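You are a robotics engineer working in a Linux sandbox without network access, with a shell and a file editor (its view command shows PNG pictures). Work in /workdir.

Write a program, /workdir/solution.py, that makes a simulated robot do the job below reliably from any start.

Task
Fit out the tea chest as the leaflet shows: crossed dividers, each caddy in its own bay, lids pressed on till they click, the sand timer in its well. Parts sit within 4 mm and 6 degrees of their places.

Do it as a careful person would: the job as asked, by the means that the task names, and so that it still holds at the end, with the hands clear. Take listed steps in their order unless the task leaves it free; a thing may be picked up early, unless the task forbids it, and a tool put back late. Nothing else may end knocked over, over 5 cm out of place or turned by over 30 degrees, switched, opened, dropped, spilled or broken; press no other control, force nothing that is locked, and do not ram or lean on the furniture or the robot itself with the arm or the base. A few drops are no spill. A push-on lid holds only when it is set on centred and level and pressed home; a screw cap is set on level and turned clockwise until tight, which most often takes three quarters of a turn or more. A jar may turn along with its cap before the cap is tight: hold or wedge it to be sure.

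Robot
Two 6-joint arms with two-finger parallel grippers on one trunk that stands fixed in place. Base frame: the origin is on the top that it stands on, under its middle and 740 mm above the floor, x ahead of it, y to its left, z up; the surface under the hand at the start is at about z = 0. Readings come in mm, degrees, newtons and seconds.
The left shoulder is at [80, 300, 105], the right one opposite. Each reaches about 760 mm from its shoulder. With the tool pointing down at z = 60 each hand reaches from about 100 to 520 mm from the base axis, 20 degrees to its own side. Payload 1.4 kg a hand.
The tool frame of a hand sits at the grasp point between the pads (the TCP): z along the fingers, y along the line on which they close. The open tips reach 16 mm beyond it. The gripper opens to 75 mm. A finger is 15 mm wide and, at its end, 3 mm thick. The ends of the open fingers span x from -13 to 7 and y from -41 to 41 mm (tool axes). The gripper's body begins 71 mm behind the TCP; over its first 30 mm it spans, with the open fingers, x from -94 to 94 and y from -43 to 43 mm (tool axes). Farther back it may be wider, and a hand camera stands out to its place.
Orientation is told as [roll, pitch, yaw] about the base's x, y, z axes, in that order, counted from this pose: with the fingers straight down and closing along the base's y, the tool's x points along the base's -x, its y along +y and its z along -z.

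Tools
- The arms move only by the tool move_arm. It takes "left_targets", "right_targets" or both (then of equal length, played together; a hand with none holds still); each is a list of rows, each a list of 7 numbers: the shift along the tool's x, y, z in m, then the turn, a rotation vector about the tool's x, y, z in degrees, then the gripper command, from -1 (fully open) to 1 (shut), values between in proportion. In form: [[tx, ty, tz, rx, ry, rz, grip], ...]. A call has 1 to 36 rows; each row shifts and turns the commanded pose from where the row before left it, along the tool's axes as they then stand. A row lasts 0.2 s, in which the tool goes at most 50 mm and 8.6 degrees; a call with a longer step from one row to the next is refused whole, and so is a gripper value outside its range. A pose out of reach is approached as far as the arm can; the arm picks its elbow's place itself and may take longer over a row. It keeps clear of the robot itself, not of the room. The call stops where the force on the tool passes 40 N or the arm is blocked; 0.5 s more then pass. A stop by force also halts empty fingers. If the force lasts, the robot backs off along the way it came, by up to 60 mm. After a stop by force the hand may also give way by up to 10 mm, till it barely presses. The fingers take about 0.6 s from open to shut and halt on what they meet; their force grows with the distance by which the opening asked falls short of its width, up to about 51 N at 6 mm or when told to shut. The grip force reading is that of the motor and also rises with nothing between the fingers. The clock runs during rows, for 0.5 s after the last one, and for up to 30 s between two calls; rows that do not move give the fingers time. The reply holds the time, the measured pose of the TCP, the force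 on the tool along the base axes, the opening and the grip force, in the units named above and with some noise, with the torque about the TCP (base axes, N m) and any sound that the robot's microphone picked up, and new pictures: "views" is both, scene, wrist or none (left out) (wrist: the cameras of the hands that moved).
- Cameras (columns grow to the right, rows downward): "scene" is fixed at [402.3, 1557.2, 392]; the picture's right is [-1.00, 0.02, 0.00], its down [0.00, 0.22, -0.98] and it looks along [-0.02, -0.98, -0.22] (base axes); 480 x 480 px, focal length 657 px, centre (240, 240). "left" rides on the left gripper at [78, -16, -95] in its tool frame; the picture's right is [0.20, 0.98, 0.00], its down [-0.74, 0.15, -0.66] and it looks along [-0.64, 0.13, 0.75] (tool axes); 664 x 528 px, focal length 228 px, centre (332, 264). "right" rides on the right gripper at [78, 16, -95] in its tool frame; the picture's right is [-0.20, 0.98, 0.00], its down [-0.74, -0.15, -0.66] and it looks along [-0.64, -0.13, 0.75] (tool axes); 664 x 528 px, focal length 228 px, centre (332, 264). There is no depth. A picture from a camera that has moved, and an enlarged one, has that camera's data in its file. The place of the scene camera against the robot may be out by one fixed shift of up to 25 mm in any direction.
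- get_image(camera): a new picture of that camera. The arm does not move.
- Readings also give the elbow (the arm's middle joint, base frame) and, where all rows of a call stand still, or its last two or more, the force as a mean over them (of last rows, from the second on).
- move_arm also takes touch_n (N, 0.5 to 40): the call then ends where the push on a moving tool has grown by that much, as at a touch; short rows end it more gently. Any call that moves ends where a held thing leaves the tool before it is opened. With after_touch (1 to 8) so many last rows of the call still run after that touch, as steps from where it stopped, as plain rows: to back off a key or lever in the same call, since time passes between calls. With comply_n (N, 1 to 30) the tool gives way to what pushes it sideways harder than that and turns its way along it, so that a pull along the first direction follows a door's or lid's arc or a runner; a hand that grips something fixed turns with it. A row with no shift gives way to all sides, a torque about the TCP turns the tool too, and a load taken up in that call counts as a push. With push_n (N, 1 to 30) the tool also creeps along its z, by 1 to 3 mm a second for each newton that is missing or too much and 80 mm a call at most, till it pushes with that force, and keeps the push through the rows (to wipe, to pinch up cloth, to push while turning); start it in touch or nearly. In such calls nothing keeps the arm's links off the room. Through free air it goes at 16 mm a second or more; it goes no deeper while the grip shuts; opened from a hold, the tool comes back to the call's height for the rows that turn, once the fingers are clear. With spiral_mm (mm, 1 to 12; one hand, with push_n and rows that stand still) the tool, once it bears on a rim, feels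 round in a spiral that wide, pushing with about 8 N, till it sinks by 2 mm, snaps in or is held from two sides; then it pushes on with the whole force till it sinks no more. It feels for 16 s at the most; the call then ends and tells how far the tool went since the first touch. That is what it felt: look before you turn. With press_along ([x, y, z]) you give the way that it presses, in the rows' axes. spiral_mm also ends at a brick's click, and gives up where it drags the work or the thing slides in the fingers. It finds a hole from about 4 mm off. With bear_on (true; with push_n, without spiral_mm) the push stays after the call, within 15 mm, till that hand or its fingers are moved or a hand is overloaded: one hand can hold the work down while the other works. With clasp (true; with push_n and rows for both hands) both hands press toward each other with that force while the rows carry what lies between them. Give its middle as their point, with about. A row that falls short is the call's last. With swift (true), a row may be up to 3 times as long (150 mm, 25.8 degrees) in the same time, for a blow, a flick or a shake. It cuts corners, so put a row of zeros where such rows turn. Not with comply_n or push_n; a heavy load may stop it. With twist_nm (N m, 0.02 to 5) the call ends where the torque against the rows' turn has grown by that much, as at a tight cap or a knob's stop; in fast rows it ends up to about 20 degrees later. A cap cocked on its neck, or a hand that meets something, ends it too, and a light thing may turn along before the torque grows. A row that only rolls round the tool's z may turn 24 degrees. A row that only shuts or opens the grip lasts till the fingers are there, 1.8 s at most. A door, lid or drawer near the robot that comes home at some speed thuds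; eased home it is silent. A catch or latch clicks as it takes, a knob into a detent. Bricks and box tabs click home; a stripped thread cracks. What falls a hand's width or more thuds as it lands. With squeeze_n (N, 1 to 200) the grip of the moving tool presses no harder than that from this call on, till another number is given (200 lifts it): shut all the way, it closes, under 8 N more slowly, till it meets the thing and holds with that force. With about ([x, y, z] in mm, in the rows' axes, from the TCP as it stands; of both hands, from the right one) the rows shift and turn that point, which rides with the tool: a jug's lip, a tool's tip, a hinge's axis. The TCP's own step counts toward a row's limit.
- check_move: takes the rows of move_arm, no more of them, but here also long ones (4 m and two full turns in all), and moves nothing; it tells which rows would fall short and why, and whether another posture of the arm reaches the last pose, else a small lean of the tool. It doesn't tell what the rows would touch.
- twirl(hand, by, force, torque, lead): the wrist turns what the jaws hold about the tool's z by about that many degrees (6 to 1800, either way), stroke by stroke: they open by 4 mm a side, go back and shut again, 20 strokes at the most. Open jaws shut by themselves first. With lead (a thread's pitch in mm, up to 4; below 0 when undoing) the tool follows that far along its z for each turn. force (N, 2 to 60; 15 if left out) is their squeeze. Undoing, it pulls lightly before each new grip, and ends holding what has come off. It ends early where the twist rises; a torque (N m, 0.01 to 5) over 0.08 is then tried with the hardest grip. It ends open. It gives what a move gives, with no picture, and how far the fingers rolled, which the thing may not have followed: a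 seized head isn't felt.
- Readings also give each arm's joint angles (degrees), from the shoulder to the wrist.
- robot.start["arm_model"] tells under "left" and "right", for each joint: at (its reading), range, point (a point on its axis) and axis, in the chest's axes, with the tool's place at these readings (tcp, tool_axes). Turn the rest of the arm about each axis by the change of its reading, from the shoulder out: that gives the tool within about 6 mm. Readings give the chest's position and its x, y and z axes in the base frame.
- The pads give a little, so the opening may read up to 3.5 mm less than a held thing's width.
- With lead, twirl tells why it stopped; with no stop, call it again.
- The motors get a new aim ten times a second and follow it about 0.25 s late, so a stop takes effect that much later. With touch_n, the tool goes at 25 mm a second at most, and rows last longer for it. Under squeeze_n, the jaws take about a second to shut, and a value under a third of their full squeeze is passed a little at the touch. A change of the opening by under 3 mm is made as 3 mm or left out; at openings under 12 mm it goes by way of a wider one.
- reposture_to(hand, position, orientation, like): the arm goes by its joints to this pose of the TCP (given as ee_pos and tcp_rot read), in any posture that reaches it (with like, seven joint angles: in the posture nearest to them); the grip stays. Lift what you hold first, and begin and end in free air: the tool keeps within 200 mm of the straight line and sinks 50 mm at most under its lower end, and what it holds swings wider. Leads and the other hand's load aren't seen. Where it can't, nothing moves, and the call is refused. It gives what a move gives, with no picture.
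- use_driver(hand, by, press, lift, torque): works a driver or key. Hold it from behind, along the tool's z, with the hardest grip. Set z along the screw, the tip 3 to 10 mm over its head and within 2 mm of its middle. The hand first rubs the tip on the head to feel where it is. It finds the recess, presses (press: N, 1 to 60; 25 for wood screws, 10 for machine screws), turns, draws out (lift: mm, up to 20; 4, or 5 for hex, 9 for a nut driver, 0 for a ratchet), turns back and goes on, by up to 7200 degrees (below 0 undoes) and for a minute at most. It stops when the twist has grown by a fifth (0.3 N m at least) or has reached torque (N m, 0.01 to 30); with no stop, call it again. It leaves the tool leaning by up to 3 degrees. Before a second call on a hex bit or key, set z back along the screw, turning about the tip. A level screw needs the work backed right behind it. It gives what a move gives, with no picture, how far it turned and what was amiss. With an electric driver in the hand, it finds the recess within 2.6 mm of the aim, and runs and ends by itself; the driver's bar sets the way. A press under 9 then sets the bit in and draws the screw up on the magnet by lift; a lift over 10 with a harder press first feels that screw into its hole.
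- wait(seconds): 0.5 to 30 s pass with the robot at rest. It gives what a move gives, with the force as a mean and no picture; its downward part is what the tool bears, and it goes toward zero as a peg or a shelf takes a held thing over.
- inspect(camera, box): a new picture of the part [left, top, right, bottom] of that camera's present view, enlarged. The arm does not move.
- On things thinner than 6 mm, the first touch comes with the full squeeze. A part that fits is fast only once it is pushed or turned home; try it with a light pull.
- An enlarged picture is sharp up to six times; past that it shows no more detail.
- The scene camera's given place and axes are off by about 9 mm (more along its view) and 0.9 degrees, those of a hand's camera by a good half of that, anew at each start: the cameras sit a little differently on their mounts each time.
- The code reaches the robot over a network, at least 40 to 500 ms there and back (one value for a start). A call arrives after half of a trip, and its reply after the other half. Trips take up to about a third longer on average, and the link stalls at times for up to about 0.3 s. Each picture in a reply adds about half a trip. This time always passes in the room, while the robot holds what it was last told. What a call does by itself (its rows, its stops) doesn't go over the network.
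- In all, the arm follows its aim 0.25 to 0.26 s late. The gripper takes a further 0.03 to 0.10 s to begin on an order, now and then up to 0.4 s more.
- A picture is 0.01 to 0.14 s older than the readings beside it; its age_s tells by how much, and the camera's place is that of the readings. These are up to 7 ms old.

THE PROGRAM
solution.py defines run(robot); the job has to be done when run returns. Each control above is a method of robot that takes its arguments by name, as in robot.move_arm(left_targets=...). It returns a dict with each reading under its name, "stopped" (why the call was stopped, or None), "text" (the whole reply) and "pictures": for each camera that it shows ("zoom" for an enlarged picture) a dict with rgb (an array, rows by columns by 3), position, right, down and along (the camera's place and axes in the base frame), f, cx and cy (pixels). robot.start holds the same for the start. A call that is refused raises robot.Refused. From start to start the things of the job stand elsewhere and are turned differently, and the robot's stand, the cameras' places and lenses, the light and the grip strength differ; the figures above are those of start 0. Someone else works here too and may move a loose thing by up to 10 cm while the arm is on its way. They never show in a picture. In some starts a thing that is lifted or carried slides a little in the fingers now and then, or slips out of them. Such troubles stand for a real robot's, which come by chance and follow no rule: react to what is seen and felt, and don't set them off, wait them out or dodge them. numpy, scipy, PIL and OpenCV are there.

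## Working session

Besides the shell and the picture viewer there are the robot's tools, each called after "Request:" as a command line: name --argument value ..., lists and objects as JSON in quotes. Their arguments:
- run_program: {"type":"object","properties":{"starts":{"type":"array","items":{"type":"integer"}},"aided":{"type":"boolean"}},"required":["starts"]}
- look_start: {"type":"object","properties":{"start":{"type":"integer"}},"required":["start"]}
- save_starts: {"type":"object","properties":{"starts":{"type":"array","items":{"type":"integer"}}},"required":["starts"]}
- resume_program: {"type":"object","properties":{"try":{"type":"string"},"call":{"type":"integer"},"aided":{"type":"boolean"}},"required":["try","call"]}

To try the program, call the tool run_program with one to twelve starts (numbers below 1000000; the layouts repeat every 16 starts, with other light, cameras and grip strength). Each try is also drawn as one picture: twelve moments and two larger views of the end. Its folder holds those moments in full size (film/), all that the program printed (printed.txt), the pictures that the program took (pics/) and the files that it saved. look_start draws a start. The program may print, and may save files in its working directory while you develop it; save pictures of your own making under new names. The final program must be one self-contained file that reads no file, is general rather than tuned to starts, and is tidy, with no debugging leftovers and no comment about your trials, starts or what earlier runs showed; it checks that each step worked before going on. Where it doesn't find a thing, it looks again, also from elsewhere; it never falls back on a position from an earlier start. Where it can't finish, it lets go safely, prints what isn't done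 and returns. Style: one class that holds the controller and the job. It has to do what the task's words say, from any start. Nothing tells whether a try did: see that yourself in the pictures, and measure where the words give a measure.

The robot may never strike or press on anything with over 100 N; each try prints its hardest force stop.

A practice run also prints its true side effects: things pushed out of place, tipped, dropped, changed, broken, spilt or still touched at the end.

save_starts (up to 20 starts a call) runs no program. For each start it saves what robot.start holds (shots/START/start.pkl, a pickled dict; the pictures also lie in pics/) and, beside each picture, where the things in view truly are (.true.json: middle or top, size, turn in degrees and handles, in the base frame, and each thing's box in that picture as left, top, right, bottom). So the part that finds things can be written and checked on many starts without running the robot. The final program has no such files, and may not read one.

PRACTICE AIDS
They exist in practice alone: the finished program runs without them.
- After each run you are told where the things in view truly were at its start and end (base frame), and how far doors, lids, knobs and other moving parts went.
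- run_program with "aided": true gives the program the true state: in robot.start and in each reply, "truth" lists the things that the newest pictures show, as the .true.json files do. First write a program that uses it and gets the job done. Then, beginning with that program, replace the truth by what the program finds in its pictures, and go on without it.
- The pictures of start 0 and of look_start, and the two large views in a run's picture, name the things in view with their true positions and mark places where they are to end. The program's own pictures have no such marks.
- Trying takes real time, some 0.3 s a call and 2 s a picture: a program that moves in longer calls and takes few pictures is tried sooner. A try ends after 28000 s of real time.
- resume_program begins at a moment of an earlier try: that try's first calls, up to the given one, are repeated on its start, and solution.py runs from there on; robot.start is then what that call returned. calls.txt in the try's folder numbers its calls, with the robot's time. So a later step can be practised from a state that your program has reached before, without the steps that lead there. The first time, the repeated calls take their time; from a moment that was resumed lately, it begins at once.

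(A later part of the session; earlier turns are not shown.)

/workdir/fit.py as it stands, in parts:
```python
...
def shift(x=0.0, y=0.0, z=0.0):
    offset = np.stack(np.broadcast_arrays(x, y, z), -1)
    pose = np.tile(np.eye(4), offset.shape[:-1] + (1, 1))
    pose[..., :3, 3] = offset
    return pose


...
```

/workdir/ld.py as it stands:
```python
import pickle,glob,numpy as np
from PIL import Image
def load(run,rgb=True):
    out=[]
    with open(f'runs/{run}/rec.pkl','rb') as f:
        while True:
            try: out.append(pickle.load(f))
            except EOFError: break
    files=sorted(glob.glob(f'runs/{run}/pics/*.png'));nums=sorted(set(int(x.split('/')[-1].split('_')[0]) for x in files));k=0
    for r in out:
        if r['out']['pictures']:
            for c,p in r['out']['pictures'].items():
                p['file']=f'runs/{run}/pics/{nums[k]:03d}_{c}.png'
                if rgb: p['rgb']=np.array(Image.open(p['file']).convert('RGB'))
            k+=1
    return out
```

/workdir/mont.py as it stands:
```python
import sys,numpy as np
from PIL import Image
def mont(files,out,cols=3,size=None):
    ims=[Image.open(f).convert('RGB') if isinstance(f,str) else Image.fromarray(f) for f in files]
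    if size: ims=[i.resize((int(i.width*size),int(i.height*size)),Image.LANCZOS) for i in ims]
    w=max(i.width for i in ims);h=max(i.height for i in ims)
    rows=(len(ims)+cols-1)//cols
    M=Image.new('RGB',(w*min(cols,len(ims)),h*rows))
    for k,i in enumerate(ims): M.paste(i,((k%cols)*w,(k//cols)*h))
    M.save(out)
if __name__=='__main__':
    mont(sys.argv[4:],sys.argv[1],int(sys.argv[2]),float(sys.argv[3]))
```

```bash
cd /workdir && sed -n 801,1160p src/d_fitter.py
```

```text
        view = view or self.look_at((name, tool @ self.hold))

        def fit(slide, doubt):
            return self.fit(view, name, shift(z=-slide) @ tool @ self.hold, tool @ shift(z=8),
                            doubt * np.array([1, 0.3, 1, 0.5, 2, 0.4]))

        found = fit(0, doubt)
        if found.quality < 0.8:
            wider = max((fit(slide, 4) for slide in (0, 7, 14)), key=lambda other: other.quality)
            found = wider if wider.quality > found.quality + 0.05 else found
        if found.quality > 0.62:
            self.hold = inv(tool) @ found.pose
        return found.quality > 0.62

    def visit(self, name, grasp):
        """Looks at the part from above the way to that grasp. Tells whether it is in sight."""
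        self.stand_off(self.way_up(self.posture(self.places[name] @ grasp @ shift(z=-35)))[-1])
        return self.confirm(self.carriers.get(name, name), 4)

    def read_label(self, name):
        """Turns a caddy's pose so that its label is at the front. Tells whether that is certain."""
        kind, votes, novelty = HANDLING[name], np.zeros(360), 100
        costs = self.pick_strain(name, self.places[name]) + 0.2 * abs(kind.tilt - 37)
        for _ in range(4):
            index = np.argmin(costs - 0.3 * novelty)
            novelty = np.minimum(novelty, abs(wrapped(kind.around - kind.around[index])))
            if costs[index] < 100 and self.visit(name, kind.grasps[index]):
                view = self.look_at((name, self.places[name]))
                self.confirm(name, 1.5, view)
                votes += label_votes(view, self.places[name], self.screens(view, name))
            scores = ndimage.uniform_filter1d(votes, LABEL_SPAN, mode="wrap") * LABEL_SPAN
            likely = wrapped(np.flatnonzero(scores > scores.max() - 2) - scores.argmax())
            self.note('label', scores.max(), np.ptp(likely), self.err(name, self.places[name] @ turn(Z, scores.argmax() + likely.mean() + 90)))
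            if np.ptp(likely) < 10:
                break
        self.places[name] = self.places[name] @ turn(Z, scores.argmax() + likely.mean() + 90)
        return np.ptp(likely) < 10

    def pick(self, name, grasp):
        """Closes in on the part, measuring its place at each stage, then grips and lifts it."""
        kind = self.kind = kind_of(name, self.places[name])
        self.visit(name, grasp)
        self.review()
        self.arm.gap = kind.gap
        self.travel(self.posture(self.places[name] @ grasp @ shift(z=-35)))
        self.confirm(self.carriers.get(name, name), 2.5)
        self.glide(self.places[name] @ grasp @ shift(z=-28))
        if not self.confirm(name, 1.5):
            raise Missing(name)
        self.glide(self.places[name] @ grasp @ shift(z=-3), pace=5, touch_n=6)
        self.confirm(name, 1)
        self.glide(self.places[name] @ grasp, pace=5, touch_n=6)
        miss = to_step(inv(self.places[name] @ grasp) @ self.tool())
        if norm(miss[:3]) > 5:
            raise Setback(f"the fingers do not get round the {name}")
        self.set_gap(0, squeeze_n=kind.squeeze)
        self.note('closed', self.opening(), miss)
        sunk = boxed(moved(inv(self.places["chest"]), [self.places[name][:3, 3]])[:, :2],
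                     self.shapes["chest"].corners[:, :2], 0)[0]
        self.hints[name] = self.places[name]
        self.carriers.pop(name, None)
        self.load, self.hold = name, inv(self.tool()) @ self.places.pop(name)
        self.hold[Y, 3] -= (self.hold @ grasp)[Y, 3]
        self.check_grip()
        if sunk and kind.rise:
            self.draw_out(SEATS[name][0], kind.rise + 16)
        else:
            self.lift(16)
        self.measure_hold(1.5)

    def draw_in(self, name):
        """Slides a far lid nearer with the fingers laid on its knob. Tells whether there was a way."""
        place = self.places[name]
        length = norm((place - self.arm.foot)[:2, 3]) - 620
        tools = place @ STROKES
        ahead = turn(Z, bearing(tools[:, :3, Z]))
        pulls = ahead @ shift(-np.linspace(0, length, 24))[:, None] @ inv(ahead)
        free = self.gaps((pulls @ place)[..., :3, 3] + (0, 0, 8), [name], table=False).min(0)
        costs = (self.strain(pulls[::3] @ tools, 0, [name]).max(0) + 100 * (free < 28)
                 + 0.3 * np.maximum(45 - free, 0) + 0.3 * (122 - lean(tools)))
        index = self.choose(costs, tools) if length > 15 else None
        if index is None:
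            return False
        self.note('draw', name, length, costs[index], lean(tools[index]), joints_at(self.arm, tools[index]))
        self.drag(name, STROKES[index], pulls[:, index])
        return True

    def roll_clear(self, name):
        """Rolls or slides a lying part a little, towards where it is easier to take."""
        place, radius = self.places[name], RIGHTING[name].width / 2
        axis = moved(place, np.linspace((0, 0, 12), (0, 0, self.shapes[name].height - 12), 3))

        def hindrance(way):
            return (sum(self.pick_strain(name, shift(*times * way) @ place).min() for times in (1.5, 4))
                    - 10 * self.gaps(axis + way, [name], table=False).min())

        way = min(radius * turn(Z, bearing(place[:3, Z]) + np.arange(0, 360, 90))[:, :3, X], key=hindrance)
        tools = (shift(*(axis - 0.4 * way + (0, 0, radius)).T)[:, None] @ TOUCHES).reshape(-1, 4, 4)
        pulls = shift(*np.linspace(0, 2.4 * way, 20).T)
        costs = self.strain(np.array([shift(z=30), *pulls[::19]])[:, None] @ tools, 0, [name]).max(0)
        index = self.choose(costs + 0.1 * (180 - lean(tools)) + np.repeat((2, 0, 2), len(TOUCHES)), tools)
        if index is None:
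            raise Setback(f"the fallen {name} is out of reach")
        self.note('roll', name, way, costs[index], lean(tools[index]))
        self.drag(name, inv(place) @ tools[index], pulls)

    def drag(self, name, stroke, pulls):
        """Lays the shut fingers on the part and draws it along under them."""
        self.visit(name, stroke)
        self.review()
        self.arm.gap = 0
        self.travel(self.posture(shift(z=30) @ self.places[name] @ stroke))
        self.confirm(name, 2.5)
        self.glide(shift(z=12) @ self.places[name] @ stroke)
        self.confirm(name, 1.5)
        self.glide(shift(z=7) @ self.places[name] @ stroke)
        self.glide(shift(z=-8) @ self.places[name] @ stroke, pace=1.5, touch_n=3)
        self.push(2, [self.tool()] * 6)
        start = self.tool()
        self.note('touched', to_step(inv(self.places[name]) @ start @ inv(stroke)))
        self.push(2, pulls @ start)
        self.places[name] = shift(*(self.tool() - start)[:2, 3]) @ self.places[name]
        self.lift(25)
        self.confirm(name, 4)

    def release(self):
        """Opens the fingers just enough and draws them back."""
        name, self.load = self.load, None
        self.places[name] = levelled(self.tool() @ self.hold)
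        self.set_gap(min(75, self.opening() + (6 if name in CADDIES else 14)))
        self.glide(shift(z=15) @ self.tool() @ shift(z=-20), pace=7)

    def set_down(self):
        """Puts a divider back in its stand, and any other load on a free part of the table."""
        if self.load in DIVIDERS:
            self.insert("stand", IN_STAND[self.load], 12)
        else:
            pose = self.resting_place()
            self.travel(self.posture(shift(z=15) @ pose @ inv(self.hold)))
            if self.measure_hold(1.5):
                self.glide(shift(z=8) @ pose @ inv(self.hold))
            self.glide(shift(z=-12) @ pose @ inv(self.hold), pace=2.5, touch_n=4)
        self.release()

    def insert(self, base, seat, rise):
        """Lines the load up over a seat on the base and lowers it by rise into it."""
        name = self.load
        seats = seat @ self.kind.turns
        seat = seats[self.put_strain(name, self.places[base] @ seats @ inv(self.hold), self.kind).argmin()]

        def above(gap):
            return self.places[base] @ seat @ shift(z=rise + gap) @ inv(self.hold)

        self.travel(self.posture(above(16)))
        self.confirm(base, 3)
        self.hints[name] = self.places[base] @ seat
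        for _ in range(7):
            if not self.measure_hold(1.5):
                raise Setback(f"the {name} is not seen in the fingers")
            self.glide(above(8))
            view = self.look_at((name, self.tool() @ self.hold), (name, self.places[base] @ seat), margin=22)
            self.measure_hold(0.8, view)
            self.confirm(base, 1.2, view)
            self.glide(above(4.5))
            self.glide(above(2))
            goal = self.places[base] @ seat
            if self.enter(goal, rise) and self.sink(goal, rise) and (name not in LIDS or self.press_home()):
                return
            self.draw_out(base, rise + 16 - self.height_over(goal))
        raise Setback(f"the {name} does not go in")

    def height_over(self, goal):
        self.check_grip()
        return (inv(goal) @ self.tool() @ self.hold)[Z, 3]

    def wiggle(self, goal, force, radius):
        """Bears down while the load goes round a small circle over its goal."""
        angles = 1.3 * np.arange(8) + self.random.uniform(0, 6.3)
        radii = radius * np.array([0, 0, 1, 1, 1, 1, 1, 0])
        circle = shift(radii * np.cos(angles), radii * np.sin(angles), self.height_over(goal))
        self.push(force, goal @ circle @ turn(Z, 0.8 * radii * np.sin(0.6 * angles)) @ inv(self.hold))
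        self.note('  wiggle', force, to_step(inv(goal) @ self.tool() @ self.hold))

    def enter(self, goal, rise):
        """Feels for the mouth of the seat and tells whether the load has dipped into it."""
        for radius in (0.6, 0.8, 1.1, 1.4):
            self.wiggle(goal, 2.5, radius)
            if self.height_over(goal) < max(rise - 6, 4):
                return True
        return False

    def sink(self, goal, rise):
        """Lowers the load the rest of the way. A divider is kept level, or it would wedge."""
        for force in (3, 5, 8, 11):
            if self.height_over(goal) > 3 and self.load in DIVIDERS:
                seen = self.measure_hold(1.5)
                ends = moved(inv(goal) @ self.tool() @ self.hold, [(-DIVIDER_END, 0, 0), (DIVIDER_END, 0, 0)])
                if not seen or ends[:, Z].max() > rise - 2.5:
                    return False
                self.glide(goal @ shift(z=self.height_over(goal)) @ inv(self.hold))
            if self.height_over(goal) > 4:
                self.glide(goal @ shift(z=-3) @ inv(self.hold), pace=3, touch_n=5)
            if self.height_over(goal) > 3:
                self.wiggle(goal, force, 0.6)
        self.note('down', to_step(inv(goal) @ self.tool() @ self.hold))
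        return self.height_over(goal) < 4.5

    def draw_out(self, base, height):
        """Lifts the load out of its seat. If the base comes along, both are put back."""
        low = self.tool()
        self.lift(height)
        found = self.fit_resting(self.look_at((base, self.places[base])), base, self.places[base], 2.5)
        if found.share > 0.15 and found.quality < 0.55:
            self.glide(low, pace=3, touch_n=12)
            self.release()
            raise Missing(base)

    def press_home(self):
        """Presses the held lid on, ever harder, and tells whether it has clicked."""
        start = self.tool()
        for force in range(6, 31, 4):
            self.push(force, [shift(z=(self.tool() - start)[Z, 3]) @ start] * 6)
            if self.load in self.clicked:
                break
        self.note('pressed', force, self.clicked)
        self.lift(force / 4)
        return self.load in self.clicked

    def offset(self, name):
        """The shift and the turn of the part from its seat."""
        base, seat = SEATS[name]
        misses = to_step(inv(self.places[base] @ seat @ HANDLING[name].turns) @ self.places[name])
        return misses[abs(misses[:, 5]).argmin()]

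    def sits(self, name):
        """Whether the part is seen to be in its seat; a lid has to have clicked there."""
        if name in LIDS:
            return name in self.clicked
        if norm(self.offset(name)[:3]) > 20:
            return False
        view = self.look_at((name, self.places[name]), ("chest", self.places["chest"]))
        self.confirm("chest", 2, view)
        self.confirm(name, 2, view)
        miss = self.offset(name)
        self.note('sits', name, miss)
        return norm(miss[:2]) < 5 and abs(miss[Z]) < 3 and (len(HANDLING[name].turns) > 2 or abs(miss[5]) < 4)

    def stand_up(self, name):
        """Turns a fallen part as far towards upright as one grasp can, and looks how it then rests."""
        place, grasps = self.places[name], RIGHTING[name].grasps
        index = self.choose(self.pick_strain(name, place) + 8 * abs((place @ grasps)[:, Z, Y]), place @ grasps)
        if index is None:
            self.roll_clear(name)
            return
        self.note('stand up', name, wrapped(bearing(place[:3, Z]) - bearing((place - self.arm.foot)[:3, 3])), lean(place), RIGHTING[name].tilt[index], RIGHTING[name].height[index], self.pick_strain(name, self.places[name])[index])
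        self.pick(name, grasps[index])
        self.set_down()
        self.lose(name)

    def carry(self, name):
        """Takes the part to its seat or, where one grasp cannot do that, to a handier place."""
        kind, place = HANDLING[name], self.places[name]
        if len(kind.turns) > 2:
            self.places[name] = place @ turn(Z, bearing((place - self.arm.foot)[:3, 3]) - heading(place))
        known = name not in CADDIES or self.read_label(name)
        tools = self.places[name] @ kind.grasps
        costs = self.pick_strain(name, self.places[name])
        costs += self.random.uniform(0, 3 * self.setbacks[name], len(costs))
        seating, seated_tools = self.seatings(name)
        both = costs + seating + 100 * (costs + seating > costs.min() + seating.min() + 12)
        direct = self.choose(both, tools, seated_tools) if known else None
        index = self.choose(costs, tools) if direct is None else direct
        if name in LIDS and (index is None or costs[index] > 20) and self.draw_in(name):
            return
        if index is None:
            raise Setback(f"the {name} is out of reach")
        self.note('plan', name, direct, costs[index], seating[index], kind.tilt[index])
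        self.pick(name, kind.grasps[index])
        if direct is None:
            self.set_down()
        else:
            self.insert(*SEATS[name], kind.rise)
            self.release()

    # ------------------------------------------------------------------------ the whole job

    def lose(self, name):
        """Notes that a thing has to be looked for, together with all that it rests in."""
        if name == self.load:
            self.lost[name], self.load = self.tool() @ self.hold, None
            self.set_gap(min(75, self.kind.width + 8))
        else:
            while name in self.carriers:
                name = self.carriers[name]
            self.hints[name] = self.places[name]
            self.forget(name)

    def fit_parts(self, names):
        """Does one step of the leaflet, the handiest part first, and tries again after setbacks."""
        trouble = Setback("a part does not sit as it should")
        for _ in range(12 + 3 * len(names)):
            left = [name for name in names if name not in self.done]
            name = left[0]
            try:
                self.hunt()
                if self.load:
                    self.set_down()
                name = min(left, key=lambda part: self.pick_strain(part, self.places[part]).min()
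                           + 5 * self.setbacks[part])
                if fallen(self.places[name]):
                    self.stand_up(name)
                    continue
                if not self.sits(name):
                    self.carry(name)
                    if not self.sits(name):
                        continue
                self.done.add(name)
                self.carriers[name] = SEATS[name][0]
                if len(left) == 1:
                    return
            except Setback as setback:
                self.note('TROUBLE', repr(setback))
                trouble = setback
                self.setbacks[name] += 1
                if isinstance(setback, Missing):
                    self.lose(setback.name)
        raise trouble

    def withdraw(self):
        """Puts down what the hand still holds, if need be right where it is, and takes the hand clear."""
        self.places, self.lost = {**self.lost, **self.places}, {}
        with suppress(Setback, self.robot.Refused):
            if self.load:
                self.set_down()
        with suppress(Setback, self.robot.Refused):
            if self.load:
                self.glide(shift(z=-self.lowest(self.tool()) - 8) @ self.tool(), pace=4, touch_n=4)
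                self.release()
            self.travel(LOOKOUT)

    def run(self):
        try:
            self.survey()
            for names in (DIVIDERS[:1], DIVIDERS[1:], CADDIES, LIDS, (TIMER,)):
                self.fit_parts(names)
        except (Setback, Defeat, self.robot.Refused) as trouble:
            print(f"Stopped: {trouble}. Not fitted:", ", ".join(name for name in SEATS if name not in self.done))
        self.withdraw()


def run(robot):
    TeaChestFitter(robot).run()
```

```bash
cd /workdir && ls runs | tail -40 | tr '\n' ' '; cat lg fl ex; cat fits.py; grep -h "label" runs/02[4-9]*/log.txt runs/03*/log.txt | awk '{print $4,$5,$NF}' | tr -d ']' | sort -n | awk '$2<10' | head -40 | tr '\n' ';'
```

```text
025_start13 025_start14 025_start9 026_start10 026_start102 026_start104 026_start11 026_start111 026_start96 027_start161 027_start162 027_start163 027_start164 027_start165 027_start167 027_start169 027_start170 027_start171 027_start172 027_start173 027_start174 028_start0 028_start12 028_start3 028_start5 029_start0 029_start12 029_start3 029_start7 030_start1 030_start2 030_start4 030_start6 030_start8 031_start10 031_start13 031_start2 031_start6 031_start8 031_start9 #!/bin/bash
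for d in runs/$1*; do echo "== $d"; grep -E "${2:-TROUBLE|CRASH|END|REPLY|rest|Error|Setback}" $d/log.txt | grep -v "'snap'" | cut -c1-${3:-170}; done
#!/bin/bash
./lg $1 "TROUBLE|CRASH|END|rest|Error|DROP|stand up|DEFEAT|roll|REPLY" 100 | grep -v thud | uniq -f2 | sed 's/TROUBLE //; s/ is not where it was//; s/ [0-9]*s\]/]/; s/\.[0-9]*\([] ]\)/\1/g; s/  */ /g' | awk '/DROP/{print $1,$2,$3; getline; if ($0 !~ /Missing/) print; next} {print}'
#!/bin/bash
grep -v " fit" runs/$1/log.txt | awk -F'[[ ]' -v a=$2 -v b=$3 '$2>=a && $2<=b' | sed 's/ [0-9]*s\]/]/; s/  */ /g' | cut -c1-${4:-110}
from fit import *
import fit,pickle
from ld import load
from PIL import Image
from mont import mont
np.set_printoptions(suppress=True,linewidth=200,precision=2)
def fits(run,test=lambda d:True):
    R=load(run,False)
    with open(f'runs/{run}/fits.pkl','rb') as f:
        while True:
            try: d=SimpleNamespace(**pickle.load(f))
            except EOFError: return
            if not test(d): continue
            p=dict(list(R[d.n-1]['out']['pictures'].values())[0]);p['rgb']=np.array(Image.open(p['file']).convert('RGB'))
            d.view=make_view(p,d.gains);d.view.camera=d.camera;d.tool=d.camera@inv(d.mount);d.run=run
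            P=dict(d.places)
            if d.load: P[d.load]=d.tool@d.hold
            d.screens=[(hand_shape(d.opening),d.tool)]+[(SHAPES[k],v) for k,v in P.items() if k in SHAPES and k not in(d.name,'wall')]
            yield d
def draw(v,*ms):
    im=np.clip(v.rgb*1.3,0,255).astype('u1').copy()
    for m in ms:
        if m:
            for a in pixels_of(v,m.edges.points): cv2.circle(im,(int(a[0]+.5),int(a[1]+.5)),1,(0,255,0),-1)
    return im
0.06 8 ;1.24 5 0.5;2.43 7 2.4;3.12 5 1.5;3.49 5 -1.5;3.92 5 1.5;4.66 4 ;5.05 4 ;5.08 4 ;5.84 4 -1.4;5.90 4 ;6.73 4 ;6.89 3 -0.5;7.40 4 ;10.13 3 -0.5;14.15 2 ;14.52 2 ;15.06 2 ;15.82 2 ;16.22 3 0.5;16.73 2 ;17.31 2 ;17.42 3 -0.6;17.58 2 ;17.64 2 ;17.65 3 -1.5;17.78 4 ;18.07 2 ;18.11 3 0.5;19.16 2 ;19.48 2 ;19.71 2 0.8;19.93 2 ;20.00 2 ;20.40 3 -0.5;20.41 2 ;21.29 2 ;21.54 2 ;21.59 2 ;21.75 2 ;
```

```bash
cd /workdir && cat x6.py; cat x5.py | head -60; df -h . | tail -1; du -sh runs; nproc; free -g
```

```text
class Drop(Dev):
    """Development only: lets go of loads on the way, to practise the recovery."""
    def send(s,aims,**k):
        if s.load and len(aims)>12 and not k and s.budget.get(s.load,0)>0 and s.kind is HANDLING[s.load]:
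            s.budget[s.load]-=1;n=int(s.rng.uniform(.15,.75)*len(aims))
            s.arm.gap=min(75,s.opening()+6);rows=rows_for(s.arm,aims[:min(n+3,36)]);key=list(rows)[0]
            for r in rows[key][:-3]: r[6]=1
            s.reply=s.robot.move_arm(**rows);s.arm.aim=s.arm.joints=read_joints(s.arm,s.reply);s.arm.gap=0
            s.note('DROP',s.load,s.tool()[:3,3]);return False
        return super().send(aims,**k)
    def fit_parts(s,names):
        try: super().fit_parts(names)
        except (Defeat,Setback) as e:
            s.note('DEFEAT',e)
            for n in list(s.lost): s.places[n]=shift(-500,0);del s.lost[n];s.carriers[n]='robot'
            if s.load: s.withdraw()
            if names is CADDIES: s.fit_parts((TIMER,));raise
def run(robot):
    import traceback
    d=Drop(Rec2(robot));d.rng=np.random.default_rng(int(robot.start['left_ee_pos'][0]*10));d.budget={n:1 for n in (*CADDIES[:2],*LIDS[:2],TIMER)}
    try: d.run()
    except Exception as e: d.note('CRASH',traceback.format_exc()[-700:])
    d.note('END',len(d.done),d.reply['clock'])
def run(robot):
    import traceback
    d=Dev(Rec2(robot));d.rng=np.random.default_rng(int(robot.start['left_ee_pos'][0]*10))
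    d.survey();lid=min(LIDS,key=lambda n:d.pick_strain(n,d.places[n]).min());d.budget={TIMER:2,lid:4,CADDIES[2]:2}
    for n in d.budget:
        for k in range(12):
            try:
                d.hunt()
                if d.load: d.set_down()
                if fallen(d.places[n]): d.stand_up(n)
                elif d.budget[n]:
                    c=d.pick_strain(n,d.places[n]);i=d.choose(c,d.places[n]@HANDLING[n].grasps);d.pick(n,HANDLING[n].grasps[i])
                    d.lift(100 if n in LIDS else 60);d.glide(d.tool()@turn(Y,d.rng.uniform(-15,15))@turn(X,d.rng.choice([-1,1])*(70 if n in LIDS else 25)));d.budget[n]-=1;d.note('DROP',n,d.tool()[:3,3])
                    d.set_gap(75);d.set_gap(0);d.check_grip()
                else: break
            except Setback as e:
                d.note('TROUBLE',repr(e))
                if isinstance(e,Missing): d.lose(e.name)
            except Defeat as e: d.note('DEFEAT',e);d.lost={};break
            except Exception: d.note('CRASH',traceback.format_exc()[-700:]);return
    d.note('END')
/dev/vda        252G  6.6G   75G   9% /
5.1G	runs
2
               total        used        free      shared  buff/cache   available
Mem:               3           0           3           0           0           3
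Swap:              0           0           0
```

```bash
cd /workdir && cat > lab.py <<'E'
import glob,re,numpy as np
R=[]
for f in sorted(glob.glob('runs/0[23]*/log.txt')):
    if f<'runs/022': continue
    k=0
    for l in open(f):
        m=re.search(r'\] label (\S+) (\d+) \[(.*)\]',l)
        if m:
            e=[float(x) for x in m.group(3).split()]
            R.append((float(m.group(1)),int(m.group(2)),e[3],f[5:-8],l.split()[0],k)); k=0 if int(m.group(2))<10 else k+1
A=np.array([r[:3] for r in R])
ok=A[A[:,1]<10]
for lo,hi in ((-9,3),(3,6),(6,10),(10,20),(20,40),(40,70),(70,200)):
    s=ok[(ok[:,0]>=lo)&(ok[:,0]<hi)];print(lo,hi,len(s),np.sort(abs(s[:,2]))[-6:])
print(len(A),len(ok),np.bincount([r[5] for r in R if r[1]<10]))
E
python lab.py
```

```text
-9 3 3 [0.  0.5 2.4]
3 6 8 [1.  1.4 1.5 1.5 1.5 2. ]
6 10 3 [0.5 1.  2. ]
10 20 19 [1.  1.  1.  1.5 2.  3. ]
20 40 30 [1.5 1.5 2.  2.  2.5 3. ]
40 70 47 [ 2.   2.   2.2  2.5  2.5 13. ]
70 200 58 [  1.5   2.    2.    2.    2.  130. ]
259 168 [98 58 10  0  1  1]
```

```bash
cd /workdir && cat >> lab.py <<'E'
for r in R:
    if r[1]<10 and (abs(r[2])>3.5 or r[0]<10): print(r)
E
python lab.py | tail -n +9; grep -n "label" runs/031_start9/log.txt
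```

```text
(5.05, 4, -1.0, '024_start2', '[188', 0)
(1.24, 5, 0.5, '024_start3', '[233', 1)
(3.49, 5, -1.5, '024_start7', '[198', 0)
(6.89, 3, -0.5, '025_start14', '[156', 0)
(7.4, 4, -2.0, '026_start111', '[237', 1)
(2.43, 7, 2.4, '026_start111', '[262', 0)
(6.73, 4, -1.0, '026_start96', '[294', 1)
(4.66, 4, -2.0, '027_start162', '[245', 2)
(0.06, 8, -0.0, '027_start163', '[203', 1)
(101.44, 2, -130.0, '030_start1', '[510', 0)
(5.08, 4, -1.0, '030_start2', '[225', 0)
(53.56, 4, -13.0, '030_start6', '[326', 2)
(5.84, 4, -1.4, '030_start6', '[545', 0)
(3.92, 5, 1.5, '031_start10', '[335', 1)
(5.9, 4, -1.0, '031_start2', '[223', 0)
(3.12, 5, 1.5, '031_start9', '[470', 1)
183:[263 37s] label 76.26 3 [-1.2 -1.2 -2.6 -0.5]
205:[296 39s] label 0.00 122 [ 1.2 -0.5 -2.1 54. ]
208:[299 39s] label 80.87 3 [ 0.   1.7 -2.5 -0.5]
249:[329 45s] label 20.00 2 [-0.2 -2.  -0.7 -1. ]
286:[348 52s] label 100.59 2 [-0.4  1.5 -0.2 -0. ]
328:[378 59s] label 0.00 122 [  0.6  -0.2  -1.4 -20. ]
331:[381 59s] label 59.69 3 [-1.9 -1.3 -1.6 -0.5]
416:[467 74s] label 0.00 123 [  0.8  -0.8  -2.1 -24.5]
419:[470 74s] label 3.12 5 [ 0.3  1.9 -3.2  1.5]
493:[555 88s] label 25.23 2 [ 0.7 -1.  -2.1  0. ]
```

```bash
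cd /workdir && cat th.py; cat yaw.py; python yaw.py 031; ./ex 031_start9 455 600 140
```

```text
import sys
from ld import load
R=load(sys.argv[1],False);last={}
for r in R[int(sys.argv[2])-1:int(sys.argv[3])]:
    for t in r['out'].get('truth',[]):
        v=(t['centre'],t['yaw'],t['tilt'])
        if any(k in t['name'] for k in sys.argv[4:]) and v not in last.setdefault(t['name'],[]): last[t['name']].append(v);print(r['n']+1,t['name'][-5:],*map(int,t['centre']),int(t['yaw']),t['tilt'],end=' | ')
print()
import sys,glob,numpy as np
from ld import load
w=lambda a:(a+180)%360-180
for d in sorted(glob.glob('runs/'+sys.argv[1]+'*')):
    R=load(d.split('/')[1],False);H={};ch=None
    for r in R:
        T=r['out'].get('truth',[])
        ch=next((t for t in T if t['name']=='tea chest'),ch)
        if not ch: continue
        a=np.radians(ch['yaw']);M=np.array([[np.cos(a),np.sin(a)],[-np.sin(a),np.cos(a)]])
        for t in T:
            p=M@(np.array(t['centre'][:2])-ch['centre'][:2])+(22.5,0)
            if t['name']=='tea caddy' and abs(abs(p)-29.5).max()<6 and t['centre'][2]<112:
                h=H.setdefault(tuple(np.sign(p)),[]);e=int(w(t['yaw']-ch['yaw']))
                if not h or h[-1][1]!=e: h.append((r['n']+1,e,int(t['centre'][2])))
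    print(d)
    for k,h in H.items(): print('  ',' '.join(f'{n}:{e}'+('^' if z>48 else '') for n,e,z in h))
runs/031_start10
   198:-1^ 477:1
   231:-1^ 235:0^ 238:-1^ 535:0
   351:-3^ 356:-2^
   465:-1^ 469:0^ 473:-1^ 474:0^
runs/031_start13
   216:2^ 219:1^ 260:0 261:-1 568:-2
   251:-1^ 258:-2^ 260:-1 458:-3 538:-2
   364:1^ 367:0^ 369:1^ 372:0^ 373:1
   448:1^ 626:0 627:-1
runs/031_start2
   207:-1^
   242:1^
   389:1^ 392:0^
   472:-2^ 479:-1^ 561:-2 562:-1
runs/031_start6
   225:-2^ 228:-3^ 232:-2^ 233:-3 616:-2
   289:4^ 291:3^
   433:1^
   519:-1^ 522:0^ 526:-1^
runs/031_start8
   253:-2^ 259:-1^ 261:-2^ 269:3
   318:-2^ 321:-1^ 553:-2 1066:-1
   432:-1^ 435:0^ 437:-1^ 439:0^ 915:-1 1063:0
   492:-1^ 499:0^ 500:-1^ 1065:0
runs/031_start9
   279:0^ 285:1^ 287:0^ 289:1
   398:0^ 403:1^ 404:0^
   487:-11^
   571:0^
[464] examine red caddy 0.88 0.45 1.00 0.00 [323. 18. 34.] 7.03
[464] verdict 1.00
[467] label 0.00 123 [ 0.8 -0.8 -2.1 -24.5]
[470] label 3.12 5 [ 0.3 1.9 -3.2 1.5]
[472] plan red caddy 81 2.65 1.26 0
[483] closed 48.50 [ 0.62 0.6 -0.61 -0.22 -0.03 -0.02]
[494] wiggle 2.50 [-0.91 -0.88 38.33 -0.24 -0.01 0.12]
[495] wiggle 2.50 [-0.13 0.12 33.63 -0. 0.13 -0.17]
[496] down [ 0.51 -1.75 -1.31 -0.25 0.16 -0.34]
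[499] sits red caddy [ 1.05 -2.24 -0.6 0. 0. -0.37]
[500] stand up green caddy -34.04 89.67 108 62 40.60
[512] closed 48.50 [-1.45 0.83 -0.12 -0.06 -0.33 0.19]
[515] rest 90 [370.52 64.36] -3.44
[526] examine green caddy 0.87 0.80 1.00 90.16 [383. 97. 23.] 3.26
[526] verdict 1.00
[527] stand up green caddy 112.36 90.16 -52 42 7.51
[538] closed 48.50 [0.2 0.21 0.55 0.12 0.13 0.08]
[541] rest 0 [320.1 20.1] 8.97
[552] examine green caddy 0.84 0.49 1.00 0.00 [326. 20. 34.] 7.83
[552] verdict 1.00
[555] label 25.23 2 [ 0.7 -1. -2.1 0. ]
[557] plan green caddy 123 2.55 0.44 15
[568] closed 48.50 [ 0.34 -0.16 -0.15 -0.1 0.08 -0.19]
[578] wiggle 2.50 [ 1.07 -1.23 38.31 -0.14 -0.04 0.09]
[579] wiggle 2.50 [-0.04 -0.29 34.53 0.1 0.03 0.13]
[580] down [-0.81 -0.22 -1.22 0.04 -0.05 0.21]
[583] sits green caddy [-1.75 -1.84 -0.08 0. 0. 0.16]
[585] plan lid 2 120 0.01 0.08 15
[597] closed 14.70 [ 0.06 0.69 0.18 0.02 0.19 -0.15]
[600] DROP lid 2 [283.86 347.1 159.36]
```

```bash
cd /workdir && python yaw.py 030; ./ex 030_start1 495 540 140; echo; ./ex 030_start6 310 360 140
```

```text
runs/030_start1
   271:-1^
   306:-1^ 309:-2^ 807:-1 809:-2
   526:0^ 529:1^ 531:0^ 532:1^
   634:0^ 637:1^ 641:0^ 643:1
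runs/030_start2
runs/030_start4
   291:-2^ 294:-1^
   374:0^ 377:1^ 381:0^ 382:1^
runs/030_start6
   274:-1^ 279:-2^ 282:-1^ 750:-2
   342:-1^
   424:-1^ 429:0^ 431:-1^
   562:1^
runs/030_start8
[496] rest 0 [140.1 -60. ] 8.24
[507] examine blue caddy 0.94 0.76 1.00 0.00 [143. -63. 35.] 5.84
[507] verdict 1.00
[510] label 101.44 2 [ 0.3 0.9 -0. -130. ]
[512] plan blue caddy 102 1.87 2.40 8
[523] closed 49.10 [0.7 0.63 0.6 0.13 0.01 0.06]
[533] wiggle 2.50 [ 0.37 0.3 40.5 0.06 -0.01 0.31]
[534] wiggle 2.50 [-0.39 0.28 35.61 -0.02 0.1 0.3 ]
[535] down [-1.18 -0.14 -0.03 0.06 0.23 0.04]
[538] sits blue caddy [-0.69 -0.47 -0.7 0. 0. 0.14]
[539] stand up green caddy -66.38 86.69 -116 14 42.45

[312] examine green caddy 0.14 0.02 1.00 0.00 [243. -49. 36.] 2.41
[314] find green caddy 7 | b0.53 q0.80 c0.70 [ 3.1 -3.6 -5.3 -19. ] | b0.37 q0.63 c0.65 [ 20. -20.7 -4.9 120.8]
[317] examine green caddy 0.96 0.61 1.00 0.00 [ 284. -123. 35.] 5.47
[317] verdict 1.00
[320] label 0.00 123 [ 1.1 -1.3 -2.7 17.5]
[323] label -0.00 63 [ 0.4 -0.8 -2. -12.5]
[326] label 53.56 4 [ 0.4 0.8 -1.7 -13. ]
[328] plan green caddy 141 1.74 2.15 15
[339] closed 48.50 [ 0.59 -0.47 0.8 -0.15 0.08 0.17]
[349] wiggle 2.50 [-0.97 -1.11 35.62 -0.15 0.07 0.01]
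[350] down [ 0.61 -0.79 0.45 -0.24 -0.18 0.04]
[353] sits green caddy [ 0.55 -0.21 -0.56 0. 0. -0.11]
[354] stand up red caddy -58.55 89.31 92 14 40.65
```

```bash
cd /workdir && python th.py 031_start9 440 500 "tea caddy"; ls runs/031_start9 | grep -v "^o0" ; ls runs/031_start9/o04[6-9]*; python mont.py v/a.png 3 0.7 runs/031_start9/o0467.jpg runs/031_start9/o0470.jpg runs/031_start9/o0499.jpg
```

```text
440 caddy 389 100 25 1 90 | 440 caddy 519 144 25 40 90 | 440 caddy 209 367 46 -60 0 | 440 caddy 237 318 46 -59 0 | 450 caddy 390 100 25 0 90 | 451 caddy 389 101 39 0 90 | 454 caddy 325 23 85 72 9 | 455 caddy 325 22 57 72 6 | 457 caddy 323 19 46 72 3 | 458 caddy 321 17 37 73 1 | 459 caddy 322 17 37 73 0 | 483 caddy 322 16 37 73 0 | 484 caddy 322 17 53 73 0 | 486 caddy 291 367 161 -98 12 | 487 caddy 260 394 97 -71 3 | 488 caddy 261 394 97 -71 3 | 490 caddy 261 395 98 -71 0 | 492 caddy 261 396 95 -71 0 | 493 caddy 260 396 92 -71 0 | 494 caddy 260 397 86 -71 0 | 495 caddy 261 396 81 -71 0 | 496 caddy 259 395 46 -71 0 | 
calls.txt
film
film.png
fits.pkl
log.txt
pics
printed.txt
rec.pkl
solution.py
runs/031_start9/o0464.jpg
runs/031_start9/o0466.jpg
runs/031_start9/o0467.jpg
runs/031_start9/o0469.jpg
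runs/031_start9/o0470.jpg
runs/031_start9/o0474.jpg
runs/031_start9/o0475.jpg
runs/031_start9/o0477.jpg
runs/031_start9/o0479.jpg
runs/031_start9/o0481.jpg
runs/031_start9/o0485.jpg
runs/031_start9/o0488.jpg
runs/031_start9/o0489.jpg
runs/031_start9/o0491.jpg
runs/031_start9/o0499.jpg
```

View /workdir/v/a.png

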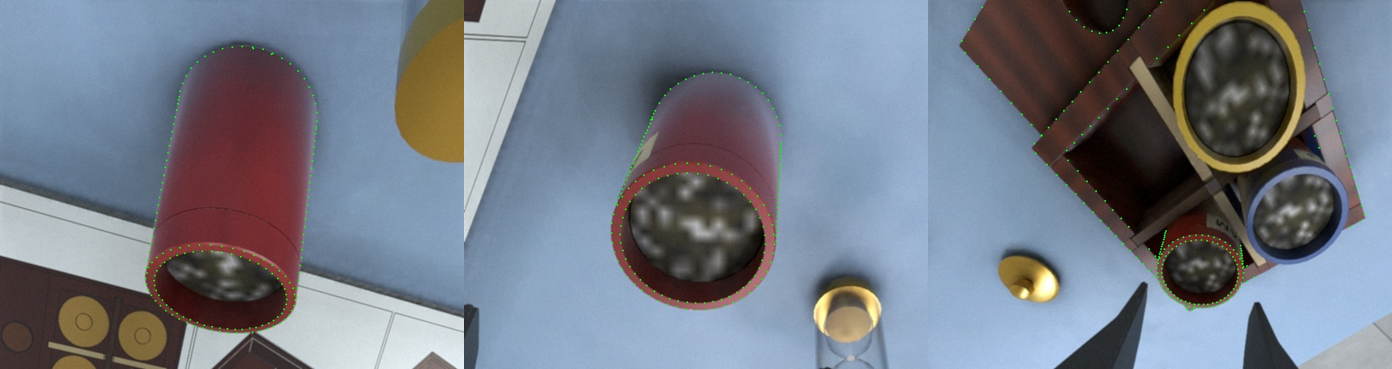

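```bash
cd /workdir && cat > twist.py <<'E'
import sys,glob
from fit import *
from ld import load
np.set_printoptions(suppress=True,linewidth=200,precision=1)
R=load(sys.argv[1],False)
for r in R[int(sys.argv[2])-1:int(sys.argv[3])]:
    o=r['out'];a=[k for k in r['args'] if k.endswith('targets')]
    if a:
        arm=a[0].split('_')[0]
        P=shift(*o[arm+'_ee_pos']);P[:3,:3]=Rotation.from_euler('xyz',o[arm+'_tcp_rot'],degrees=True).as_matrix()
        T=[t for t in o.get('truth',[]) if t['name']=='tea caddy']
        t=min(T,key=lambda t:norm(np.array(t['centre'])-P[:3,3])) if T else None
        print(r['n']+1,len(r['args'][a[0]]),np.array(o[arm+'_tcp_rot']),o[arm+'_opening'],t and (np.array(t['centre']),t['yaw'],t['tilt']))
E
python twist.py 031_start9 482 497; grep -E "^\[(48[0-9]|49[0-9])" runs/031_start9/log.txt | cut -c1-150
```

```text
482 2 [  -3.9   -0.8 -150.3] 74.5 (array([322.,  17.,  37.]), 73.0, 0)
483 3 [  -4.1   -0.7 -150.5] 48.5 (array([322.,  16.,  37.]), 73.0, 0)
484 4 [  -4.4   -0.8 -150.4] 48.5 (array([322.,  17.,  53.]), 73.0, 0)
486 36 [-2.6 -7.7 39.5] 48.3 (array([291., 367., 161.]), -98.0, 12)
487 11 [ 3.2  3.4 74.9] 46.8 (array([260., 394.,  97.]), -71.0, 3)
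490 2 [ 3.1  0.1 74.7] 46.8 (array([261., 395.,  98.]), -71.0, 0)
492 2 [ 3.5 -0.2 74.7] 46.8 (array([261., 396.,  95.]), -71.0, 0)
493 2 [ 3.6 -0.2 74.9] 46.8 (array([260., 396.,  92.]), -71.0, 0)
494 8 [ 3.7  0.  74.8] 46.8 (array([260., 397.,  86.]), -71.0, 0)
495 8 [ 3.6 -0.3 74.5] 46.8 (array([261., 396.,  81.]), -71.0, 0)
496 14 [ 3.8  0.  74.4] 46.8 (array([259., 395.,  46.]), -71.0, 0)
497 3 [ 3.8  0.  74.4] 52.7 (array([259., 395.,  46.]), -71.0, 0)
[481 75s]  fit red caddy q0.95 c0.41 sh1.00 [ 0.1 -0.4 -0.2 -0.  -0.2 -0. ]
[483 75s] closed 48.50 [ 0.62  0.6  -0.61 -0.22 -0.03 -0.02]
[485 75s]  fit red caddy q0.95 c0.32 sh0.89 [-0.5  0.3 -0.3  0.1  0.3  0. ]
[488 76s]  fit chest q0.92 c0.63 sh0.44 [ 0.6 -0.3  0.5 -0.1  0.   0. ]
[489 76s]  fit red caddy q0.68 c0.30 sh0.90 [ 0.8 -0.4  5.1 -0.2  1.8 -0. ]
[489 76s]  fit red caddy q0.92 c0.41 sh0.89 [-0.8  0.   8.8  0.1  2.9 -0. ]
[489 76s]  fit red caddy q0.92 c0.41 sh0.89 [-1.1  0.   1.8  0.1  2.9 -0. ]
[489 76s]  fit red caddy q0.92 c0.41 sh0.89 [-1.4  0.  -5.2  0.1  2.9 -0. ]
[491 76s]  fit red caddy q0.95 c0.31 sh0.89 [-0.1  0.   0.1 -0.  -0.  -0. ]
[491 76s]  fit chest q0.95 c0.58 sh0.12 [-0.4 -0.1  0.1 -0.2  0.1 -0. ]
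[494 76s]   wiggle 2.50 [-0.91 -0.88 38.33 -0.24 -0.01  0.12]
[495 76s]   wiggle 2.50 [-0.13  0.12 33.63 -0.    0.13 -0.17]
[496 76s] down [ 0.51 -1.75 -1.31 -0.25  0.16 -0.34]
[499 76s]  fit chest q0.92 c0.65 sh0.40 [ 0.1  0.6 -0.5  0.   0.1  0. ]
[499 76s]  fit red caddy q0.88 c0.46 sh0.71 [ 0.6  0.1  0.2 -0.1  0.1 -0. ]
[499 76s] sits red caddy [ 1.05 -2.24 -0.6   0.    0.   -0.37]
```

```bash
cd /workdir && cat slides.py | head -40; (python yaw.py 02; python yaw.py 03) > v/yaws.txt; awk '/^runs/{r=$1;next} {split($1,a,":"); e=a[2]+0; split($NF,b,":"); f=b[2]+0; h[e]++; g[f]++; if (e>=4||e<=-4||f>=4||f<=-4) print r,$0} END{for(k=-12;k<=12;k++) if (h[k]||g[k]) printf "%d:%d/%d ",k,h[k],g[k]}' v/yaws.txt
```

```text
from fits import *
import sys,glob
for run in sorted(glob.glob('runs/'+sys.argv[1]+'*')):
    out=[]
    with open(f'{run}/fits.pkl','rb') as f:
        while True:
            try: d=SimpleNamespace(**pickle.load(f))
            except EOFError: break
            if d.name==d.load:
                s=to_step(inv(d.pivot)@d.out@inv(d.pose)@d.pivot)
                if norm(s[:3])>3.1 or norm(s[3:])>4 or d.quality<.7: out.append(f'\n   {d.n} {d.name} q{d.quality:.2f} {s.round(1)}')
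    if out: print(run,*out[:6])
runs/020_start12    284:1^ 403:-6^
runs/024_start1    169:-2^ 172:-1^ 329:-2 330:-3 331:-6 332:-7 333:-6
runs/027_start165    151:6^ 154:5^
runs/031_start6    289:4^ 291:3^
runs/031_start9    487:-11^
-11:1/1 -6:0/2 -3:1/4 -2:21/21 -1:41/34 0:29/30 1:32/33 2:7/5 3:1/4 4:1/0 5:0/1 6:1/0 
```

```bash
cd /workdir && python twist.py 024_start1 325 338; ./ex 024_start1 320 340; sed -n 327,336p runs/024_start1/calls.txt | cut -c1-150; echo; python twist.py 020_start12 395 410;  ./ex 020_start12 385 410; echo; python twist.py 027_start165 144 160; ./ex 027_start165 125 165;
```

```text
326 2 [  2.9 -30.7 -29.8] 14.5 (array([290., 185.,  46.]), -54.0, 0)
327 2 [  3.  -30.9 -29.6] 14.5 (array([290., 185.,  46.]), -54.0, 0)
328 8 [  3.  -31.2 -29.3] 14.5 (array([291., 185.,  46.]), -54.0, 0)
329 3 [  3.3 -32.6 -29.8] 14.5 (array([292., 184.,  47.]), -55.0, 2)
330 7 [  3.5 -33.2 -30.1] 14.5 (array([294., 184.,  47.]), -56.0, 4)
331 7 [  3.9 -33.8 -30.3] 14.7 (array([295., 185.,  48.]), -59.0, 5)
332 2 [  4.  -34.  -30.5] 14.7 (array([295., 185.,  48.]), -60.0, 5)
333 3 [  3.8 -33.8 -30.3] 28.6 (array([295., 185.,  47.]), -59.0, 4)
334 6 [  3.4 -31.  -30.3] 28.8 (array([293., 186.,  46.]), -59.0, 0)
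[328] wiggle 2.50 [ 1.43 0.24 1.07 -0.02 -0.24 0.39]
[329] down [ 5.09 0.41 0.61 0.12 -1.61 0.09]
[331] REPLY None {'heard': 'snap'}
[331] pressed 20 {'lid 4', 'lid 2', 'lid 1'}
[335] draw lid 3 74.01 0.93 122.00 [ 9.62 59.3 62.56 -1.05 -3.02 82.47]
327 459.7 s move_arm
328 460.9 s move_arm
329 462.9 s move_arm
330 464.9 s move_arm
331 465.9 s move_arm
332 467.3 s move_arm
333 469.1 s move_arm
334 469.5 s check_move
335 474.7 s move_arm
336 476.1 s move_arm

395 2 [ 1.8 -7.2 21.1] 41.1 (array([ 392., -185.,   46.]), 88.0, 0)
397 6 [ 1.9 -7.4 20.9] 41.1 (array([ 392., -185.,   46.]), 88.0, 0)
399 2 [ 2.1 -7.  20.9] 41.1 (array([ 392., -185.,   46.]), 88.0, 0)
400 3 [ 2.4 -7.  20.9] 14.5 (array([ 392., -186.,   46.]), 88.0, 0)
401 5 [ 2.4 -7.2 21. ] 14.3 (array([ 393., -186.,   68.]), 88.0, 0)
403 9 [ 3.  -8.4 14.7] 14.5 (array([ 386., -188.,   86.]), 81.0, 6)
406 3 [ 3.  -7.4 14.5] 14.5 (array([ 385., -188.,   90.]), 81.0, 8)
[387] sits lid 1 [-0.25 0.21 0.9 0. 0. -0.04]
[389] plan lid 3 0 1.30 0.11 0 0
[400] closed 14.50 [ 0.07 -0.01 -0.45 -0.06 -0. 0.1 ]
[405] TROUBLE Missing('the blue caddy is not where it was')
[406] CRASH Traceback (most recent call last):
[406] END 8 599.70

145 6 [ -2.2 -13.   28.1] 74.5 (array([128.,  82.,  37.]), 118.0, 0)
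147 2 [ -2.4 -13.5  27.8] 74.5 (array([128.,  82.,  37.]), 118.0, 0)
148 3 [ -2.2 -13.5  27.5] 49.0 (array([128.,  83.,  37.]), 118.0, 0)
149 4 [ -1.8 -13.6  27.4] 49.0 (array([128.,  84.,  54.]), 117.0, 0)
151 28 [ -0.4 -16.8 -63.1] 49.0 (array([394.,  76., 103.]), 32.0, 1)
154 2 [  0.  -17.7 -63.7] 49.0 (array([394.,  74.,  98.]), 31.0, 0)
156 2 [  0.  -17.7 -63.8] 49.0 (array([394.,  75.,  94.]), 31.0, 0)
157 2 [  0.1 -17.8 -63.8] 49.0 (array([394.,  74.,  92.]), 31.0, 0)
158 8 [ -0.2 -17.7 -64. ] 49.0 (array([393.,  74.,  83.]), 31.0, 0)
159 15 [  0.1 -17.8 -64. ] 49.0 (array([394.,  74.,  47.]), 31.0, 0)
160 3 [  0.3 -17.9 -63.9] 54.7 (array([394.,  74.,  46.]), 31.0, 0)
[126] TROUBLE Missing('the blue caddy is not where it was')
[128] examine blue caddy 0.15 0.00 1.00 [ 0.4 -2.5 -1.3 -49. ]
[130] find blue caddy 2 | b0.39 q0.74 c0.59 [ 0.5 -2.9 -1.6 -50. ] | b0.10 q0.40 c0.26 [-13. -31.4 -0.1 -50. ]
[132] examine blue caddy 0.96 0.47 1.00 [ -0.1 0.2 -1.1 -50. ]
[135] label 17.65 3 [ 0.7 -1.8 0.1 -1.5]
[137] plan yellow caddy 138 1.43 0.54 15
[148] closed 49.00 [ 0.21 -0.65 0.3 0.17 -0.31 -0.04]
[158] wiggle 2.50 [-0.7 -0.29 36.8 -0.06 0.12 -0.36]
[159] down [ 0.49 -1.06 -0.54 -0.28 -0.07 -0.35]
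[162] sits yellow caddy [-0.3 -0.72 -0.55 0. 0. -0.46]Traceback (most recent call last):
  File "/workdir/twist.py", line 10, in <module>
    P=shift(*o[arm+'_ee_pos']);P[:3,:3]=Rotation.from_euler('xyz',o[arm+'_tcp_rot'],degrees=True).as_matrix()
             ~^^^^^^^^^^^^^^^
KeyError: 'left_ee_pos'
```

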